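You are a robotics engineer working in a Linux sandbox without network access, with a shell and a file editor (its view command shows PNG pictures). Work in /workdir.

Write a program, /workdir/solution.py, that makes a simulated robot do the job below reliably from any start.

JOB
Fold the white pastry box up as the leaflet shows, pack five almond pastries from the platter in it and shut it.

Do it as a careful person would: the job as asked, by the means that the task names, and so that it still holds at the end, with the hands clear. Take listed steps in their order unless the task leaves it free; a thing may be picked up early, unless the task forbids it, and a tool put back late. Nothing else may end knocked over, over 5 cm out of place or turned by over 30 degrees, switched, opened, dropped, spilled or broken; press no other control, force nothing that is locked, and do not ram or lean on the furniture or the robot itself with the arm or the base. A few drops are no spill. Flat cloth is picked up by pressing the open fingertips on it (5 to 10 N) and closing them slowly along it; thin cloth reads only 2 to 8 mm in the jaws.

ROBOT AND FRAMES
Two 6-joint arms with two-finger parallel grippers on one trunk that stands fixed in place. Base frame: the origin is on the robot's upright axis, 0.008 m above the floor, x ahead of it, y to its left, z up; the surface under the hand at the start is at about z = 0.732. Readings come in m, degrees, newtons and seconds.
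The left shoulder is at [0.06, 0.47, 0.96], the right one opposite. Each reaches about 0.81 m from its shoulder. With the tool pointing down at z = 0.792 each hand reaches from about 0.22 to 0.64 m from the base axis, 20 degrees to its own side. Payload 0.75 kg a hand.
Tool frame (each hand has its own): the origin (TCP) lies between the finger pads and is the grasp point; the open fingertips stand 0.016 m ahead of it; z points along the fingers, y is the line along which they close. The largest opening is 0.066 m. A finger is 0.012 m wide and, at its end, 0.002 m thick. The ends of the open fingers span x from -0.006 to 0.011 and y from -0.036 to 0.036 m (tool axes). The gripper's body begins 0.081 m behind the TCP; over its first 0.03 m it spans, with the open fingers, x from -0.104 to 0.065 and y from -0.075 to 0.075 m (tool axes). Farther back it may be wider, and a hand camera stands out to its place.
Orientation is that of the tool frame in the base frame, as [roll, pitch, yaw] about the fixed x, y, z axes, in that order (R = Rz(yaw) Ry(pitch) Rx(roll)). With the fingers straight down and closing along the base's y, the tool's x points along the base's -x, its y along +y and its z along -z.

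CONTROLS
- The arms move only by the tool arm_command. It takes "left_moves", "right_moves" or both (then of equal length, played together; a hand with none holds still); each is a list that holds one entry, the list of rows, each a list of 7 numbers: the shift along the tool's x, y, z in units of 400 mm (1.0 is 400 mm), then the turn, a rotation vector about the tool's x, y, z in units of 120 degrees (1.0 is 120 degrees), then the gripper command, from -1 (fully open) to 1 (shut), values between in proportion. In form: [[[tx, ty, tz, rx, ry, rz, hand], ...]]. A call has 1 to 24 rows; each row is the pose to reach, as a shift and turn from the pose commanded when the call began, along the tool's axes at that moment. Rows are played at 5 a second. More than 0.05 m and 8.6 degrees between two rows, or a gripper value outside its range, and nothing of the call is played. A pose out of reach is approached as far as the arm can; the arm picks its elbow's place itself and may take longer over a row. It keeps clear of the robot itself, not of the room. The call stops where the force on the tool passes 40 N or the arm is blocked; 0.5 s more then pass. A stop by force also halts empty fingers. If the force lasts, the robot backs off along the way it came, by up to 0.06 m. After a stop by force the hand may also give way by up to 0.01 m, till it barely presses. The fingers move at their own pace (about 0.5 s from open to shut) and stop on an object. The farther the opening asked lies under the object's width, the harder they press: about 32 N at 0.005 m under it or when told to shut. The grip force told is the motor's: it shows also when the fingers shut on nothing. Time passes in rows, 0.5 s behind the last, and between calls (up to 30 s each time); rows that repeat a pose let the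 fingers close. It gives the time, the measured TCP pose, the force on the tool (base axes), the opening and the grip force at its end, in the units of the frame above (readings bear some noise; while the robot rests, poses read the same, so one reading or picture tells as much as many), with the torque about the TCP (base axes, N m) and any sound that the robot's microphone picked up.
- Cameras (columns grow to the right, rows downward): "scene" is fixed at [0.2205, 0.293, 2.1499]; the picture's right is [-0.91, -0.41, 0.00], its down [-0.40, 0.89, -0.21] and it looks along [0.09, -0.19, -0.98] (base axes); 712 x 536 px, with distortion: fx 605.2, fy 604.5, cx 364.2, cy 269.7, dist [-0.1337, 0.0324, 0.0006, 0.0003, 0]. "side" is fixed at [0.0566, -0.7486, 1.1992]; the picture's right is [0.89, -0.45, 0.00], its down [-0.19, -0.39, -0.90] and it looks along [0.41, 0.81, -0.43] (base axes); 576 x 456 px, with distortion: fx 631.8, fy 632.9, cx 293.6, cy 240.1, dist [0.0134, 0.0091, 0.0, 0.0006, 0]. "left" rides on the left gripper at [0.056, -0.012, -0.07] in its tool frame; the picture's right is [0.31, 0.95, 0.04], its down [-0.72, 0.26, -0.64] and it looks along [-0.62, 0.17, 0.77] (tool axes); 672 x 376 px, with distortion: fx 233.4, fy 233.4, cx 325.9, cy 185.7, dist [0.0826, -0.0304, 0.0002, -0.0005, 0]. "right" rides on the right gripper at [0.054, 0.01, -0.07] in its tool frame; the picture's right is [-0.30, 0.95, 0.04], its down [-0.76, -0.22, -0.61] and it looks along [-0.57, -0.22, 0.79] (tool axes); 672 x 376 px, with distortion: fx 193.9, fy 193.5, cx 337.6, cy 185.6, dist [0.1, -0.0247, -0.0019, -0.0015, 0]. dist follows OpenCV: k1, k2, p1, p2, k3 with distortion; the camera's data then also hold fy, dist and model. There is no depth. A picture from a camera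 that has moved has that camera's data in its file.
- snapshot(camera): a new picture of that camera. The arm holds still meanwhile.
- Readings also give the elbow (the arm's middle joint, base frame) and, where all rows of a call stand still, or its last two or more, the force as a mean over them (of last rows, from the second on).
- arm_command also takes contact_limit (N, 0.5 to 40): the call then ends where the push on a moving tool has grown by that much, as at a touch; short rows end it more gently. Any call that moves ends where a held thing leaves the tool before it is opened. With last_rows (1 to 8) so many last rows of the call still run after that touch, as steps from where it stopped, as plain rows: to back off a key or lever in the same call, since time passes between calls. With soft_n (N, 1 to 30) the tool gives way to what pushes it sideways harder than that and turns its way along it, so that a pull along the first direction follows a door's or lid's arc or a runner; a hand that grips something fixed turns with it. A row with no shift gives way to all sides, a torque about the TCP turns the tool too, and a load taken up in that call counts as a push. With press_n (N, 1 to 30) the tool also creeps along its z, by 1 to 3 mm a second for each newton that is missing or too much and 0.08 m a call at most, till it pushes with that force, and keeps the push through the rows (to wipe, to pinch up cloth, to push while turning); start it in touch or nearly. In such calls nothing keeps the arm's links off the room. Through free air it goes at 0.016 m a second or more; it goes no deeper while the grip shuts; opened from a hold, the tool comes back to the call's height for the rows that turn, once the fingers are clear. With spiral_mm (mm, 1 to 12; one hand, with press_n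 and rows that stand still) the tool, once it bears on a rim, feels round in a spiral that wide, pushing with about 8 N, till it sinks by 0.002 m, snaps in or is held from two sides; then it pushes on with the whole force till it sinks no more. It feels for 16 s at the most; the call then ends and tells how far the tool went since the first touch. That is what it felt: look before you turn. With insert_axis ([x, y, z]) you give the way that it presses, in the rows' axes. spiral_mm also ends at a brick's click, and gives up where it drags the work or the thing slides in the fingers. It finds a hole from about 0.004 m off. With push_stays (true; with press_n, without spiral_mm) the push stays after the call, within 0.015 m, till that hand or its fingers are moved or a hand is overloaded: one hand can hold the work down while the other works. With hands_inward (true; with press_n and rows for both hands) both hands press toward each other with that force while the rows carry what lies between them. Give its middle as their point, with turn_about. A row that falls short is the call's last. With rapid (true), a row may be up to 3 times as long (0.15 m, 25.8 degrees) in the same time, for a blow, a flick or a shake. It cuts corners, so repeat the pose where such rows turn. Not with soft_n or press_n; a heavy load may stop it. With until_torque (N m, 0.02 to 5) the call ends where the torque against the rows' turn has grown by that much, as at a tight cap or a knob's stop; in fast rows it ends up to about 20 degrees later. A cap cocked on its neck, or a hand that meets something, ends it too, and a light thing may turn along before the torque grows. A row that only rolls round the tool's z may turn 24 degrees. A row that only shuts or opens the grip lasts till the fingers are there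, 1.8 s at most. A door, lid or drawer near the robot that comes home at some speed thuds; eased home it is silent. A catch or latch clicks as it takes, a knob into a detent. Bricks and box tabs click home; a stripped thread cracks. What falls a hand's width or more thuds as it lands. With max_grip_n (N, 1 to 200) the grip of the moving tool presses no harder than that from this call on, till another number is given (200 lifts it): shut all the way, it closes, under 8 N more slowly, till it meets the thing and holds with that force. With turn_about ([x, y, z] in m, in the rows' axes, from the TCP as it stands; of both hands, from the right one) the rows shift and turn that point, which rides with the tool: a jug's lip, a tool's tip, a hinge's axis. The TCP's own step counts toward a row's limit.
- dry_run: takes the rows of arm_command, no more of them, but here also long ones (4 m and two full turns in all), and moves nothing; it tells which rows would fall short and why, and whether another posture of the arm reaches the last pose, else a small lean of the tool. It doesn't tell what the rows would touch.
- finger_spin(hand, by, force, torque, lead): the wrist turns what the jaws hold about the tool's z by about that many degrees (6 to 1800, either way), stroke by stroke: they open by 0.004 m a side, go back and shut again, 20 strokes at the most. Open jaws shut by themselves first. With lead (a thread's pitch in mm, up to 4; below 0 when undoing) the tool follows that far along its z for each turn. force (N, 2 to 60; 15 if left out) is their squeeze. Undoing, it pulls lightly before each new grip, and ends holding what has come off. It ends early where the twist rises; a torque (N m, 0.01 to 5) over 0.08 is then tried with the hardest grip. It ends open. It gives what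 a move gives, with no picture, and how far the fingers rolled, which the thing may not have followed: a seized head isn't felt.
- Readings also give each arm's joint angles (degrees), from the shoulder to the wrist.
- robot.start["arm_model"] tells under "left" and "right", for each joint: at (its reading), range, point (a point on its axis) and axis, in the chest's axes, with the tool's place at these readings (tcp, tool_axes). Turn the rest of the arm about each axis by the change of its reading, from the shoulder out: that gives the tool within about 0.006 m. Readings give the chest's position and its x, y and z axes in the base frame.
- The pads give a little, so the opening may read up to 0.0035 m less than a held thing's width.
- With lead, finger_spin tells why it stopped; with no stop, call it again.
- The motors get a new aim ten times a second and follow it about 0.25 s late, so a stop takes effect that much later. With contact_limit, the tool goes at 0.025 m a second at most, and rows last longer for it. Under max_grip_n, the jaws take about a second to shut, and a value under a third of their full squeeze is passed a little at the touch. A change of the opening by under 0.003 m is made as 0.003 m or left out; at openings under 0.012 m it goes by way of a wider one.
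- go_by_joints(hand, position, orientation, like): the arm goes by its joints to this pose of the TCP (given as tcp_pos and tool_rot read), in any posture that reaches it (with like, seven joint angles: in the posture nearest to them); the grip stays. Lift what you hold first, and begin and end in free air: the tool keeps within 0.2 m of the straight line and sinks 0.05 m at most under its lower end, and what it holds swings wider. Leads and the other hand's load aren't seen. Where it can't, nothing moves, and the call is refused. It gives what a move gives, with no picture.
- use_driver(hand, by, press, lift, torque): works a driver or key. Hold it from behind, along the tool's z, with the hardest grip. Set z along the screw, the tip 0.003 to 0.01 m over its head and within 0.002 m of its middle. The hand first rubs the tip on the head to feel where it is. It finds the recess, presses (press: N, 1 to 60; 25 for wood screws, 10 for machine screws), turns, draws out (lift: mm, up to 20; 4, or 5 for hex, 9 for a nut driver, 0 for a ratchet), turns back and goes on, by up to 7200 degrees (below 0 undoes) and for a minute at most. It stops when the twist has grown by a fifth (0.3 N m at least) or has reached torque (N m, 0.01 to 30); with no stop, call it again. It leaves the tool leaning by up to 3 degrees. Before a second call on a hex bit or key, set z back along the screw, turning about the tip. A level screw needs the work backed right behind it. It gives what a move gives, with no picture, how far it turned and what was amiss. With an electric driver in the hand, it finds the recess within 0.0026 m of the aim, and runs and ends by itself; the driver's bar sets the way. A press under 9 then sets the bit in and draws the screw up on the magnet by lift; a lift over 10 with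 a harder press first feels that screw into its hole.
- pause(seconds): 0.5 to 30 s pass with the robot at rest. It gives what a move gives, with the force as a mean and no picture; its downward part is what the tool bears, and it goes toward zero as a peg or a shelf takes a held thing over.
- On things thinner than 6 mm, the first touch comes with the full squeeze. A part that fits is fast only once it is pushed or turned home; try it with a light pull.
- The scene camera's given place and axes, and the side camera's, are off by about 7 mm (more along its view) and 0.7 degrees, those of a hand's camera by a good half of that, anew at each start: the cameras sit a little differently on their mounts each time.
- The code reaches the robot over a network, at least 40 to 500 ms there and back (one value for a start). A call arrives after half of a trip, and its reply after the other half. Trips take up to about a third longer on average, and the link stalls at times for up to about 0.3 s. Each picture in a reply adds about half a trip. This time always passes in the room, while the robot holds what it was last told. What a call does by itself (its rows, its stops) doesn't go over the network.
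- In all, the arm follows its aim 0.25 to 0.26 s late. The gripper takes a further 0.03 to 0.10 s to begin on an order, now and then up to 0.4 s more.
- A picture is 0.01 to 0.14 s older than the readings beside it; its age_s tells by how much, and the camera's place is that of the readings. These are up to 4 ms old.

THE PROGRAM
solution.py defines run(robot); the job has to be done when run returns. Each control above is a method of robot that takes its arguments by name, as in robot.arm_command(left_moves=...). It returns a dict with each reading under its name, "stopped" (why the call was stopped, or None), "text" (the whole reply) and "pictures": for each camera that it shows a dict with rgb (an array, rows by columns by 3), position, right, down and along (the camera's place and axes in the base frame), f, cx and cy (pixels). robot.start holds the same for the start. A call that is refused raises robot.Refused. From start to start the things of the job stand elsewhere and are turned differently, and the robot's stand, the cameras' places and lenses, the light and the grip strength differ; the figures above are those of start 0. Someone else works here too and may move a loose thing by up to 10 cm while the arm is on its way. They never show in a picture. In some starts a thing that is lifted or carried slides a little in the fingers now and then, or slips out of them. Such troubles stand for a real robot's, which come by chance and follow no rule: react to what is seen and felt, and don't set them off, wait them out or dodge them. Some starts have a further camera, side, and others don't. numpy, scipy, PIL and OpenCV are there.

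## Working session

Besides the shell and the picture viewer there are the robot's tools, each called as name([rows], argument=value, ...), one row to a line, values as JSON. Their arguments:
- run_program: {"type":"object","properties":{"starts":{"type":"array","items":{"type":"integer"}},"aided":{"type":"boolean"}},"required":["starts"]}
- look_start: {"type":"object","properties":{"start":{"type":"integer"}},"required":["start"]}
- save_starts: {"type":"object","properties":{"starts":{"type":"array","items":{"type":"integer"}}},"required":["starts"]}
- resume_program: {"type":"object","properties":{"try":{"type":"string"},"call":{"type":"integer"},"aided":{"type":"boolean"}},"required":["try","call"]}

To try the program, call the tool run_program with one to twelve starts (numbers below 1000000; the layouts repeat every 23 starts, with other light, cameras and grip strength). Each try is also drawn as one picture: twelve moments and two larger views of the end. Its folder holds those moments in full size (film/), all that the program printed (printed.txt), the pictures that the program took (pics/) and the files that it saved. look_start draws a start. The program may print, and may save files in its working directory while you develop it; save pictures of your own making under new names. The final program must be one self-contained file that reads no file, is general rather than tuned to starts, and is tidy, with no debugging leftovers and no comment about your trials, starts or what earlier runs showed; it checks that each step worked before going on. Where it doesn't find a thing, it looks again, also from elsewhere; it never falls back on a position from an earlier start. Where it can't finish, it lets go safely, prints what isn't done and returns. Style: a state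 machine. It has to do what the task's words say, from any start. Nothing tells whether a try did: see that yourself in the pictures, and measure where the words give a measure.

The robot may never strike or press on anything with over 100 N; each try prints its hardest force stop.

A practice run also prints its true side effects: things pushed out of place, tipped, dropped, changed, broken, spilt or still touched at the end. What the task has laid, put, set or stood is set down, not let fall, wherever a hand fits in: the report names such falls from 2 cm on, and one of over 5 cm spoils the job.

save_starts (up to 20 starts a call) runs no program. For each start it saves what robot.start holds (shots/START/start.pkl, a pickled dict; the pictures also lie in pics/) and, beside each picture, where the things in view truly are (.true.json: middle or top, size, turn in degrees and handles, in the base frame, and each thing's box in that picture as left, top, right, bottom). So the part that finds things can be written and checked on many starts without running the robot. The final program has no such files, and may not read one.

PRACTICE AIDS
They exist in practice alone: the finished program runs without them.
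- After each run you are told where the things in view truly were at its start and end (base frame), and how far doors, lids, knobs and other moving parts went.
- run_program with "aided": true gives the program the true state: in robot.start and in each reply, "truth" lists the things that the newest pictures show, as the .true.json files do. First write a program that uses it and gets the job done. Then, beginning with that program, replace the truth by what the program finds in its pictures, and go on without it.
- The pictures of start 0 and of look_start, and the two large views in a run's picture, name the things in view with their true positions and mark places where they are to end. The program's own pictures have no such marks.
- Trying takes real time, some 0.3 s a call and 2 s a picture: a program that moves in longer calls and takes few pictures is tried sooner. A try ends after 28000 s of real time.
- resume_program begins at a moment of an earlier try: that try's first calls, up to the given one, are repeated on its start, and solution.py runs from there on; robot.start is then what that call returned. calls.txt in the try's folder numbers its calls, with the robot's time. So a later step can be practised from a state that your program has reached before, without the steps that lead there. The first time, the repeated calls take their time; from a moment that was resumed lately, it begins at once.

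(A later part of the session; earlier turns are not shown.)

```bash
cd /workdir && ls src exp tools && wc -l src/*.py
```

```text
exp:
common.py
common_old.py
e1.py
e10.py
e11.py
e12.py
e2.py
e3.py
e4.py
e5.py
e6.py
e7.py
e8.py
e9.py
model.py
old_front.txt
s1.py

src:
arm.py
base.py
box.py
dev.py
fold.py
kin.py
pack.py
room.py
see.py
view.py
watch.py

tools:
allv.pkl
boxes.pkl
cal.py
fing.py
fit0.py
lib.py
mk.sh
mock.py
mx.sh
out.sh
u.py
  186 src/arm.py
   81 src/base.py
   95 src/box.py
   58 src/dev.py
  465 src/fold.py
   74 src/kin.py
   45 src/pack.py
  176 src/room.py
  126 src/see.py
  127 src/view.py
  146 src/watch.py
 1579 total
```

```bash
cd /workdir && cat src/base.py src/kin.py src/view.py
```

```text
import re

import numpy as np
import cv2
from scipy import ndimage, optimize
from scipy.spatial.transform import Rotation

HANDS = ("left", "right")
TIP = 0.016
OPEN = 0.066
UP = np.array([0.0, 0.0, 1.0])
DOWN = np.diag([-1.0, 1.0, -1.0])


def vec(*a):
    return np.array(a, float)


def unit(v):
    return v / np.linalg.norm(v)


def turn(axis, degrees):
    x, y, z = unit(np.asarray(axis, float))
    K, a = np.array([[0, -z, y], [z, 0, -x], [-y, x, 0]]), np.radians(degrees)[..., None, None]
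    return np.eye(3) + np.sin(a) * K + (1 - np.cos(a)) * K @ K


def rotvec(R):
    return Rotation.from_matrix(R).as_rotvec(degrees=True)


def frame(R=np.eye(3), p=(0, 0, 0)):
    T = np.zeros((*R.shape[:-2], 4, 4))
    T[..., :3, :3], T[..., :3, 3], T[..., 3, 3] = R, p, 1
    return T


def inv(T):
    return frame(T[:3, :3].T, -T[:3, :3].T @ T[:3, 3])


def apply(T, P):
    return np.asarray(P, float) @ T[:3, :3].T + T[:3, 3]


def about(point, axis, degrees):
    R = turn(axis, degrees)
    return frame(R, np.asarray(point) - R @ np.asarray(point))


def shift(*p):
    return frame(p=np.ravel(p))


def blend(A, B, t):
    R = A[:3, :3] @ Rotation.from_rotvec(t * rotvec(A[:3, :3].T @ B[:3, :3]), degrees=True).as_matrix()
    return frame(R, (1 - t) * A[:3, 3] + t * B[:3, 3])


def tool_axes(z, y):
    z = unit(np.asarray(z, float))
    y = unit(y - z * np.dot(y, z))
    return np.column_stack([np.cross(y, z), y, z])


def sin(degrees):
    return np.sin(np.radians(degrees))


def cos(degrees):
    return np.cos(np.radians(degrees))


def motion(x):
    """A turn (rotation vector, degrees) and a shift (mm) as a frame."""
    return frame(Rotation.from_rotvec(x[:3], degrees=True).as_matrix(), np.asarray(x[3:]) / 1000)


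def amounts(T):
    return np.r_[rotvec(T[:3, :3]), 1000 * T[:3, 3]]


class Chain:
    """Kinematics of one arm; poses are those of the point between the fingertips."""

    USED = [0, 1, 3, 4, 5, 6]

    def __init__(self, model, chest):
        self.at = np.array(model["at"])[self.USED]
        self.range = np.array(model["range"])[self.USED]
        points = apply(chest, model["point"])[self.USED]
        axes = (np.array(model["axis"]) @ chest[:3, :3].T)[self.USED]
        R = Rotation.from_matrix(np.array(model["tool_axes"]).T).as_matrix()
        tip = chest @ frame(R, model["tcp"]) @ shift(0, 0, TIP)
        undo, self.points, self.axes = np.eye(4), [], []
        for point, axis, angle in zip(points, axes, self.at):
            self.points.append(apply(undo, point))
            self.axes.append(np.round(undo[:3, :3] @ axis))
            undo = undo @ about(point, axis, -angle)
        self.shoulder = points[1]
        upper = self.points[2] - self.points[1]
        self.upper, self.bend = np.linalg.norm(upper), np.arctan2(upper[0], upper[2])
        self.fore = np.linalg.norm(points[4] - points[2])
        self.hand = np.linalg.norm(tip[:3, 3] - points[4])
        self.home = frame(np.round((undo @ tip)[:3, :3]), (undo @ tip)[:3, 3])

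    def links(self, q):
        """How each link has moved from the zero posture, for one posture or many."""
        T, out = np.eye(4), []
        for point, axis, angle in zip(self.points, self.axes, np.transpose(q)):
            T = T @ about(point, axis, angle)
            out.append(T)
        return out

    def forward(self, q):
        return self.links(q)[-1] @ self.home

    def jacobian(self, q):
        links = self.links(q)
        tip = (links[-1] @ self.home)[:3, 3]
        axes = np.array([T[:3, :3] @ a for T, a in zip(links, self.axes)])
        points = np.array([apply(T, p) for T, p in zip(links, self.points)])
        return np.vstack([np.cross(axes, tip - points).T, axes.T])

    def weight(self, q):
        """Rough torque of gravity on the shoulder and the elbow."""
        links = self.links(q)
        elbow, wrist = apply(links[2], self.points[2]), apply(links[4], self.points[4])
        masses = ((0.8, (self.shoulder + 2 * elbow) / 3), (0.73, (elbow + wrist) / 2),
                  (0.8, apply(links[-1] @ self.home, [0, 0, -0.12])))
        out = links[0][:3, 0]
        return [9.81 * sum(m * (p - joint) @ out for m, p in masses[k:])
                for k, joint in enumerate((self.shoulder, elbow))]

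    def inverse(self, T, near=None):
        """Joint angles for a pose, elbow up, or None if it is out of reach."""
        d = T[:3, 3] - self.hand * T[:3, 2] - self.shoulder
        a, b, c = self.upper, self.fore, np.linalg.norm(d)
        if not abs(a - b) < c < a + b:
            return None
        lean = np.arctan2(np.hypot(d[0], d[1]), d[2]) - np.arccos((a * a + c * c - b * b) / (2 * a * c))
        elbow = np.pi - np.arccos((a * a + b * b - c * c) / (2 * a * b))
        q = np.degrees([np.arctan2(d[1], d[0]) * self.axes[0][2], lean - self.bend, elbow + self.bend])
        M = (turn(self.axes[0], q[0]) @ turn(self.axes[1], q[1] + q[2])).T @ T[:3, :3] @ self.home[:3, :3].T
        roll, spin = np.arctan2(M[1, 2], M[0, 2]), np.arctan2(M[2, 1], -M[2, 0])
        roll, pitch, spin = np.degrees([roll, np.arccos(np.clip(M[2, 2], -1, 1)), spin])
        signs = vec(self.axes[3][2], 1, self.axes[5][2])
        options = [np.r_[q, (signs * w + 180) % 360 - 180]
                   for w in ((roll, pitch, spin), (roll + 180, -pitch, spin + 180))]
        if near is None:
            return options[0]
        return min(options, key=lambda o: np.abs(o - near).max())




class View:
    """One picture with its lens; `pose` is the camera's frame in the base frame."""

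    def __init__(self, picture):
        self.rgb = cv2.GaussianBlur(np.asarray(picture["rgb"]).astype(np.float32), (0, 0), 0.6)
        axes = np.column_stack([picture["right"], picture["down"], picture["along"]])
        self.pose = frame(Rotation.from_matrix(axes).as_matrix(), picture["position"])
        self.focal = vec(picture["f"], picture.get("fy", picture["f"]))
        self.centre = vec(picture["cx"], picture["cy"])
        self.dist = np.asarray(picture.get("dist", np.zeros(5)), float)
        self.size = vec(self.rgb.shape[1], self.rgb.shape[0])
        radii = np.arange(0, 3, 0.01)
        self.widest = radii[self.bend(np.outer(radii, (1, 0)))[:, 0].argmax()]
        self.posture = self.palette = None

    def bend(self, xy):
        k1, k2, p1, p2, k3 = self.dist
        x, y = xy[..., 0], xy[..., 1]
        r = x * x + y * y
        gain = 1 + r * (k1 + r * (k2 + r * k3))
        return np.stack([x * gain + 2 * p1 * x * y + p2 * (r + 2 * x * x),
                         y * gain + p1 * (r + 2 * y * y) + 2 * p2 * x * y], -1)

    def pixels(self, points):
        P = apply(inv(self.pose), points)
        xy = P[..., :2] / np.maximum(P[..., 2:], 1e-4)
        over = np.maximum(np.linalg.norm(xy, axis=-1, keepdims=True) / self.widest, 1)
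        return self.bend(xy / over) * over * self.focal + self.centre

    def inside(self, pixels):
        return ((pixels > 2) & (pixels < self.size - 3)).all(-1)

    def colours(self, pixels):
        """The colours at these pixels; black outside the picture."""
        return sample(self.rgb, pixels) * self.inside(pixels)[..., None]


def sample(image, pixels, kind=cv2.INTER_LINEAR):
    flat = np.clip(pixels.reshape(-1, 2), -9, 9999).astype(np.float32)
    count = len(flat)
    flat = np.resize(flat, (count // 1000 + 1, 1000, 2))
    out = cv2.remap(image, flat, None, kind, borderMode=cv2.BORDER_REPLICATE)
    return out.reshape(-1, *image.shape[2:])[:count].reshape(*pixels.shape[:-1], *image.shape[2:])


def ramp(x, low, high):
    return np.clip((x - low) / (high - low), 0, 1).astype(np.float32)


class Palette:
    """How a camera shows the white card and the wooden table."""

    def __init__(self, colours):
        colours = colours.reshape(-1, 3)
        colours = colours[colours[:, 0] > 0.4 * np.percentile(colours[:, 0], 98)]
        tint = colours[:, 2] / colours[:, 0]
        split = np.percentile(tint, (3, 97)).mean()
        for _ in range(10):
            split = (tint[tint < split].mean() + tint[tint > split].mean()) / 2
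        pale = colours[tint > split]
        self.wood = np.median(colours[tint < split], axis=0)
        self.card = np.median(pale[pale[:, 0] >= np.median(pale[:, 0])], axis=0)

    def white(self, rgb):
        """1 on well-lit card, 0 on wood and on black."""
        mix = vec(-self.wood[2] / self.wood[0], 0, 1)
        return (rgb @ mix / (self.card @ mix)).astype(np.float32)

    def tan(self, rgb):
        """1 on wood, more on crust, 0 on anything colourless."""
        mix = vec(0.5, 0.5, -1) / self.card
        return (rgb @ mix / (self.wood @ mix)).astype(np.float32)

    def bright(self, rgb):
        return rgb[..., 0] / self.card[0]

    def grey(self, rgb):
        """1 on anything colourless, 0 on wood."""
        return self.white(rgb) / np.maximum(self.bright(rgb), 0.05)


class Map:
    """A picture laid out on the xy plane of `pose`, between two corners."""

    def __init__(self, view, pose, low, high, cell=0.002):
        self.pose, self.low, self.cell = pose, vec(*low), cell
        self.eye = apply(inv(pose), view.pose[:3, 3])
        x, y = np.meshgrid(np.arange(low[0], high[0], cell), np.arange(low[1], high[1], cell))
        self.points = apply(pose, np.stack([x, y, 0 * x], -1))
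        self.rgb = view.colours(view.pixels(self.points))
        if view.palette:
            self.white, self.bright = view.palette.white(self.rgb), view.palette.bright(self.rgb)
            self.tan, grey = view.palette.tan(self.rgb), ramp(view.palette.grey(self.rgb), 0.3, 0.7)
            self.card = grey * ramp(self.bright, 0.3, 0.5)
            self.wood = (1 - grey) * ramp(self.bright, 0.15, 0.3)

    def cells(self, points):
        """Where the camera sees these points against the plane."""
        P = apply(inv(self.pose), points) - self.eye
        return (self.eye[:2] + P[..., :2] * self.eye[2] / np.maximum(-P[..., 2:], 0.02) - self.low) / self.cell

    def draw(self, faces):
        """An image of the labels of (label, corners) faces, the later ones on top."""
        image = np.zeros(self.rgb.shape[:2], np.uint8)
        for label, corners in faces:
            cv2.fillPoly(image, [np.round(16 * self.cells(corners)).astype(np.int32)], label, shift=4)
        return image

    def find(self, evidence, weights, size, yaws):
        """The best score and pose of a stencil `weights(x, y)` that reaches `size` from its middle."""
        n = int(size / self.cell)
        x, y = np.meshgrid(*[np.arange(-n, n + 1) * self.cell] * 2)
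        options = []
        for yaw in yaws:
            stencil = weights(x * cos(yaw) + y * sin(yaw), y * cos(yaw) - x * sin(yaw)).astype(np.float32)
            _, best, _, at = cv2.minMaxLoc(cv2.filter2D(evidence, -1, stencil, borderType=cv2.BORDER_REPLICATE))
            options.append((best, frame(self.pose[:3, :3] @ turn(UP, yaw), self.points[at[::-1]])))
        return max(options, key=lambda option: option[0])

    def match(self, evidence, stencil, reach):
        """The best sum of the evidence under a stencil that is shifted by up to `reach`, and that shift."""
        n = int(reach / self.cell)
        sums = cv2.matchTemplate(cv2.copyMakeBorder(evidence, n, n, n, n, cv2.BORDER_CONSTANT), stencil, cv2.TM_CCORR)
        _, best, _, at = cv2.minMaxLoc(sums)
        return best, shift(self.pose[:3, :2] @ (vec(*at) - n) * self.cell)
```

```bash
cd /workdir && cat src/arm.py src/box.py
```

```text
class Trouble(Exception):
    """A step did not work out."""


class Arm:
    """One arm: its calibration, its last command and its last reading."""

    STIFFNESS = vec(3.0, 4.0, 3.5, 2.0, 2.5, 0.5)
    HAND = vec([3, 3, -8, 8], [3, -3, -8, 8], [1, 9, -34, 14], [1, -9, -34, 14], [0, 13, -66, 21], [0, -13, -66, 21],
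               [0, -57, -114, 28], [0, -25, -117, 30], [0, 25, -117, 30], [0, 57, -114, 28], [55, 0, -94, 22],
               [-86, 0, -128, 33], [-48, 0, -138, 22], [0, 0, -150, 36], [0, 0, -190, 32]) / 1000

    def __init__(self, name, start):
        self.name = name
        self.chain = Chain(start["arm_model"][name], frame(np.array(start["chest axes"]).T, start["chest position"]))
        self.offset, self.grasp = np.zeros(6), np.eye(4)
        self.read(start)
        self.mount = self.told_mount = inv(self.chain.forward(self.q)) @ View(start["pictures"][name]).pose
        self.aim_gap = self.gap
        self.assume(self.q)

    def read(self, reply):
        R = Rotation.from_euler("xyz", reply[self.name + "_tool_rot"], degrees=True).as_matrix()
        angles = np.array(reply[self.name + "_joint angles"])[Chain.USED]
        q = self.chain.inverse(frame(R, reply[self.name + "_tcp_pos"]) @ shift(0, 0, TIP), angles)
        self.q = angles if q is None or np.abs(q - angles).max() > 1.5 else q
        self.gap = reply[self.name + "_finger_gap"]
        self.grip = reply[self.name + "_finger_force"]
        self.force = np.array(reply[self.name + "_ft_force"])

    def assume(self, q):
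        """Take q as what the motors are now told."""
        self.told, self.wanted = q.copy(), self.q.copy()
        self.slack, self.trim = np.full(6, 0.5), np.zeros(6)
        self.aim, self.aim_push = self.tips, np.zeros(3)

    @property
    def pose(self):
        return self.chain.forward(self.q + self.offset)

    @property
    def tips(self):
        """The frame that the steps are planned in: between the fingertips, y closing, z going in."""
        return self.pose @ inv(self.grasp)

    def angles(self, T):
        q = self.chain.inverse(T)
        return None if q is None else q - self.offset

    def margin(self, q):
        """Degrees to the nearest joint limit or to a stretched elbow or wrist; negative out of reach."""
        if q is None:
            return -90.0
        return min((q - self.chain.range[:, 0]).min(), (self.chain.range[:, 1] - q).min(), q[4] - 8, q[2] - 22)

    def balls(self, q, gap):
        """Balls (x, y, z, radius) that fill out the fingers (the first six), the hand and the forearm."""
        links = self.chain.links(np.asarray(q) + self.offset)
        hand = self.HAND + np.outer([1, -1] * 3 + [0] * (len(self.HAND) - 6), (0, gap / 2, 0, 0))
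        parts = ((links[5] @ self.chain.home, hand),
                 (links[2], np.c_[np.linspace(self.chain.points[2], self.chain.points[4], 6), [0.045] * 6]))
        centres = np.concatenate([P[:, :3] @ T[..., :3, :3].swapaxes(-1, -2) + T[..., None, :3, 3] for T, P in parts], -2)
        radii = np.concatenate([P[:, 3:] for _, P in parts])
        return np.concatenate([centres, np.broadcast_to(radii, (*centres.shape[:-1], 1))], -1)

    def lag(self, q):
        """How far friction leaves each joint off its command, going up and going down."""
        shoulder, elbow = self.chain.weight(q)
        return (vec(-0.15, 0.2, 0.25 * elbow - 0.85, -0.3, -0.3, -0.3),
                vec(0.15, 0.25 * shoulder + 0.55, 0.3 * elbow - 0.1, 0.3, 0.3, 0.3))

    def command(self, T, push):
        """Motor angles that bring the tool to T with the given push, allowing for friction."""
        q = self.angles(T @ self.grasp)
        if self.margin(q) < -4 or np.abs(q - self.wanted).max() > 90:
            self.assume(self.told)
            raise Trouble(f"a pose is out of the {self.name} arm's reach")
        self.slack = np.clip(self.slack - (q - self.wanted) / 0.12, 0, 1)
        rising, falling = self.lag(q)
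        self.wanted, self.aim, self.aim_push = q, T, push
        load = self.chain.jacobian(q)[:3].T @ push / self.STIFFNESS
        slack = 0.5 + (self.slack - 0.5) * np.interp(-push[2], (0, 10), (1.0, 0.45))
        q = q - rising - slack * (falling - rising) + load + self.trim
        return np.clip(q, self.chain.range[:, 0] + 0.5, self.chain.range[:, 1] - 0.5)


class Path:
    """Steps (pose, finger gap, push) for one arm, five a second."""

    def __init__(self, arm):
        self.arm, self.steps = arm, []

    @property
    def end(self):
        return self.steps[-1] if self.steps else (self.arm.aim, self.arm.aim_gap, self.arm.aim_push)

    def to(self, T=None, gap=None, push=None, step=0.035, degrees=7.0, rows=1):
        A, gap0, push0 = self.end
        T, gap = A if T is None else T, gap0 if gap is None else gap
        push = push0 if push is None else np.asarray(push, float) * np.ones(3)
        rows = int(np.ceil(max(rows, np.linalg.norm(T[:3, 3] - A[:3, 3]) / step,
                               np.linalg.norm(rotvec(A[:3, :3].T @ T[:3, :3])) / degrees)))
        for t in np.arange(1, rows + 1) / rows:
            self.steps.append((blend(A, T, t), gap0 + t * (gap - gap0), push0 + t * (push - push0)))
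        return self


class Rig:
    """Both arms and the cameras."""

    def __init__(self, robot):
        self.robot = robot
        self.left, self.right = self.arms = [Arm(name, robot.start) for name in HANDS]
        self.heard = ""

    def take(self, reply):
        for arm in self.arms:
            arm.read(reply)
        self.heard += " ".join(line for line in reply["text"].split("\n") if line.startswith("heard"))
        return reply

    def rows(self, arm, motors, gaps):
        home, rows = inv(arm.chain.forward(arm.told) @ shift(0, 0, -TIP)), []
        for q, gap in zip(motors, gaps):
            D = home @ arm.chain.forward(q) @ shift(0, 0, -TIP)
            rows.append([*(D[:3, 3] / 0.4).tolist(), *(rotvec(D[:3, :3]) / 120).tolist(),
                         float(np.clip(1 - 2 * gap / OPEN, -1, 1))])
        arm.told, arm.aim_gap = motors[-1], gaps[-1]
        return [rows]

    def play(self, *paths, sliding=True, **options):
        """Play the paths together; with `sliding`, what is between the fingers may give way."""
        count = max(len(path.steps) for path in paths)
        tracks = [[np.r_[path.arm.told, path.arm.aim_gap]] for path in paths]
        for k in range(count):
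            goals, parts = [], 1
            for path, track in zip(paths, tracks):
                T, gap, push = path.steps[k] if k < len(path.steps) else path.end
                goals.append(np.r_[path.arm.command(T, push), gap])
                A, B = (path.arm.chain.forward(q[:6]) @ shift(0, 0, -TIP) for q in (track[-1], goals[-1]))
                parts = max(parts, np.linalg.norm(B[:3, 3] - A[:3, 3]) / 0.046,
                            np.linalg.norm(rotvec(A[:3, :3].T @ B[:3, :3])) / 7.8)
            for goal, track in zip(goals, tracks):
                track.extend(np.linspace(track[-1], goal, int(np.ceil(parts)) + 1)[1:])
        k = 1
        while k < len(tracks[0]):
            moves = {}
            for path, track in zip(paths, tracks):
                part = np.array(track[k:k + 24])
                moves[path.arm.name + "_moves"] = self.rows(path.arm, part[:, :6], part[:, 6])
            reply = self.take(self.robot.arm_command(**moves, **options))
            if "out of reach" in reply["text"]:
                for path in paths:
                    path.arm.assume(path.arm.q)
                raise Trouble("an arm fell short of its aim")
            if not reply["stopped"]:
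                k += 24
            elif sliding and "left the tool" in reply["text"]:
                row = re.search(r"in row (\d+)", reply["text"])
                k += int(row.group(1)) if row else 24
                for path in paths:
                    path.arm.told = path.arm.q
            else:
                for path in paths:
                    path.arm.assume(path.arm.q)
                raise Trouble(str(reply["stopped"]))

    def jump(self, arm, q, halvings=2):
        """Go straight to these joint angles, which also makes the command known exactly."""
        told = q - np.where(q > arm.q, *arm.lag(q))
        tcp = arm.chain.forward(told) @ shift(0, 0, -TIP)
        try:
            reply = self.take(self.robot.go_by_joints(
                hand=arm.name, position=tcp[:3, 3].tolist(), like=np.insert(told, 2, 0).tolist(),
                orientation=Rotation.from_matrix(tcp[:3, :3]).as_euler("xyz", degrees=True).tolist()))
        except self.robot.Refused as refusal:
            if not halvings:
                raise Trouble(str(refusal))
            for part in ((arm.q + q) / 2, q):
                self.jump(arm, part, halvings - 1)
            return
        arm.assume(arm.q if reply["stopped"] else told)
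        if reply["stopped"]:
            raise Trouble(str(reply["stopped"]))


CARD = 0.003
HALF = CARD / 2


def mirrored(half):
    return half + [(-x, y) for x, y in half[::-1]]


def blank():
    """The die-cut blank: name -> (parent, hinge point, outward direction, outline), flat, in mm.

    x runs from the near side to the far side, y from the front wall to the lid.
    """
    parts = {
        "floor": (None, (0, 0), (0, 1), mirrored([(111.5, -91.6), (111.5, 91.6)])),
        "front": ("floor", (0, -91.6), (0, -1), mirrored([(111.5, -140.8), (111.5, -91.6)])),
        "rim": ("front", (0, -140.8), (0, -1), mirrored([(109.2, -147.5), (109.2, -140.8)])),
        "inner": ("rim", (0, -147.5), (0, -1),
                  mirrored([(45, -195.1), (45, -198.2), (78, -198.2), (78, -195.1), (106.4, -195.1), (108.9, -147.5)])),
        "back": ("floor", (0, 91.6), (0, 1), mirrored([(111.5, 91.6), (111.5, 140.8)])),
        "lid": ("back", (0, 140.8), (0, 1), mirrored([(107.5, 140.8), (107.5, 314)])),
        "flap": ("lid", (0, 314), (0, 1), mirrored([(102.7, 314), (91, 355.3)])),
    }
    for side, s in (("near", -1), ("far", 1)):
        for name, parent, hinge, out, outline in (
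                ("side", "floor", (111.5, 0), (1, 0), [(111.5, -88.2), (161.1, -88.2), (161.1, 88.2), (111.5, 88.2)]),
                ("front ear", side + " side", (136.8, -88.2), (0, -1),
                 [(113.8, -148.6), (149, -148.6), (159.2, -130), (159.2, -88.2), (113.8, -88.2)]),
                ("back ear", side + " side", (136.8, 88.2), (0, 1),
                 [(113.8, 88.2), (159.2, 88.2), (159.2, 126), (149, 144.4), (113.8, 144.4)]),
                ("wing", "lid", (106.6, 227.5), (1, 0),
                 [(106.6, 146), (118, 149.5), (128, 158), (138.2, 171.9), (148.5, 191.2), (148.5, 291.7), (106.6, 307.8)])):
            parts[f"{side} {name}"] = (parent, (s * hinge[0], hinge[1]), (s * out[0], out[1]),
                                       [(s * x, y) for x, y in outline][::s])
    return parts


class Panel:
    """A stiff part of the blank. Its frame: x along its crease, y across the panel, z to the box's inside."""

    def __init__(self, parent, hinge, out, outline):
        self.parent = parent
        self.flat = frame(tool_axes(UP, vec(*out, 0)), vec(*hinge, 0) / 1000)
        self.outline = apply(inv(self.flat), np.c_[outline, np.zeros(len(outline))] / 1000)
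        self.length = self.outline[:, 1].max()
        marks, ways = [], []
        for a, b in zip(self.outline, np.roll(self.outline, -1, 0)):
            count = int(np.linalg.norm(b - a) / 0.004)
            marks.extend(np.linspace(a, b, count + 1)[1:-1])
            ways.extend([unit(b - a)] * (count - 1))
        self.marks, self.ways = np.array(marks), np.array(ways)


PANELS = {name: Panel(*data) for name, data in blank().items()}


class Box:
    """Where the box's floor is and how far each crease is bent."""

    def __init__(self, pose, angles=None):
        self.pose = pose
        self.angles = {name: 0.0 for name in PANELS} | (angles or {})

    def crease(self, name):
        """The frame that the panel would have if its own crease were flat."""
        parent = PANELS[name].parent
        return self.pose if parent is None else self.panel(parent) @ inv(PANELS[parent].flat) @ PANELS[name].flat

    def panel(self, name):
        return self.crease(name) @ frame(turn((1, 0, 0), self.angles[name]))

    def bent(self, angles):
        return Box(self.pose, self.angles | angles)

    def faces(self, eye):
        """For each panel, the frame of the face that is seen from the eye."""
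        frames = {name: self.panel(name) for name in PANELS}
        return {name: T @ shift(0, 0, np.copysign(HALF, (eye - T[:3, 3]) @ T[:3, 2])) for name, T in frames.items()}

    def drawing(self, eye):
        """The (label, corners) of the faces seen from the eye, hindmost first."""
        faces = [(k, apply(T, PANELS[name].outline)) for k, (name, T) in enumerate(self.faces(eye).items(), 1)]
        return sorted(faces, key=lambda face: face[1][:, 2].mean() - 0.1 * np.linalg.norm(face[1].mean(0) - eye))

    def blocks(self):
        return [block(self.panel(name), panel.outline.min(0), panel.outline.max(0)) for name, panel in PANELS.items()]

    def rim(self):
        """Points along the edges of all panels."""
        return np.vstack([apply(self.panel(name), np.linspace(panel.outline, np.roll(panel.outline, 1, 0), 8).reshape(-1, 3))
                          for name, panel in PANELS.items()])
```

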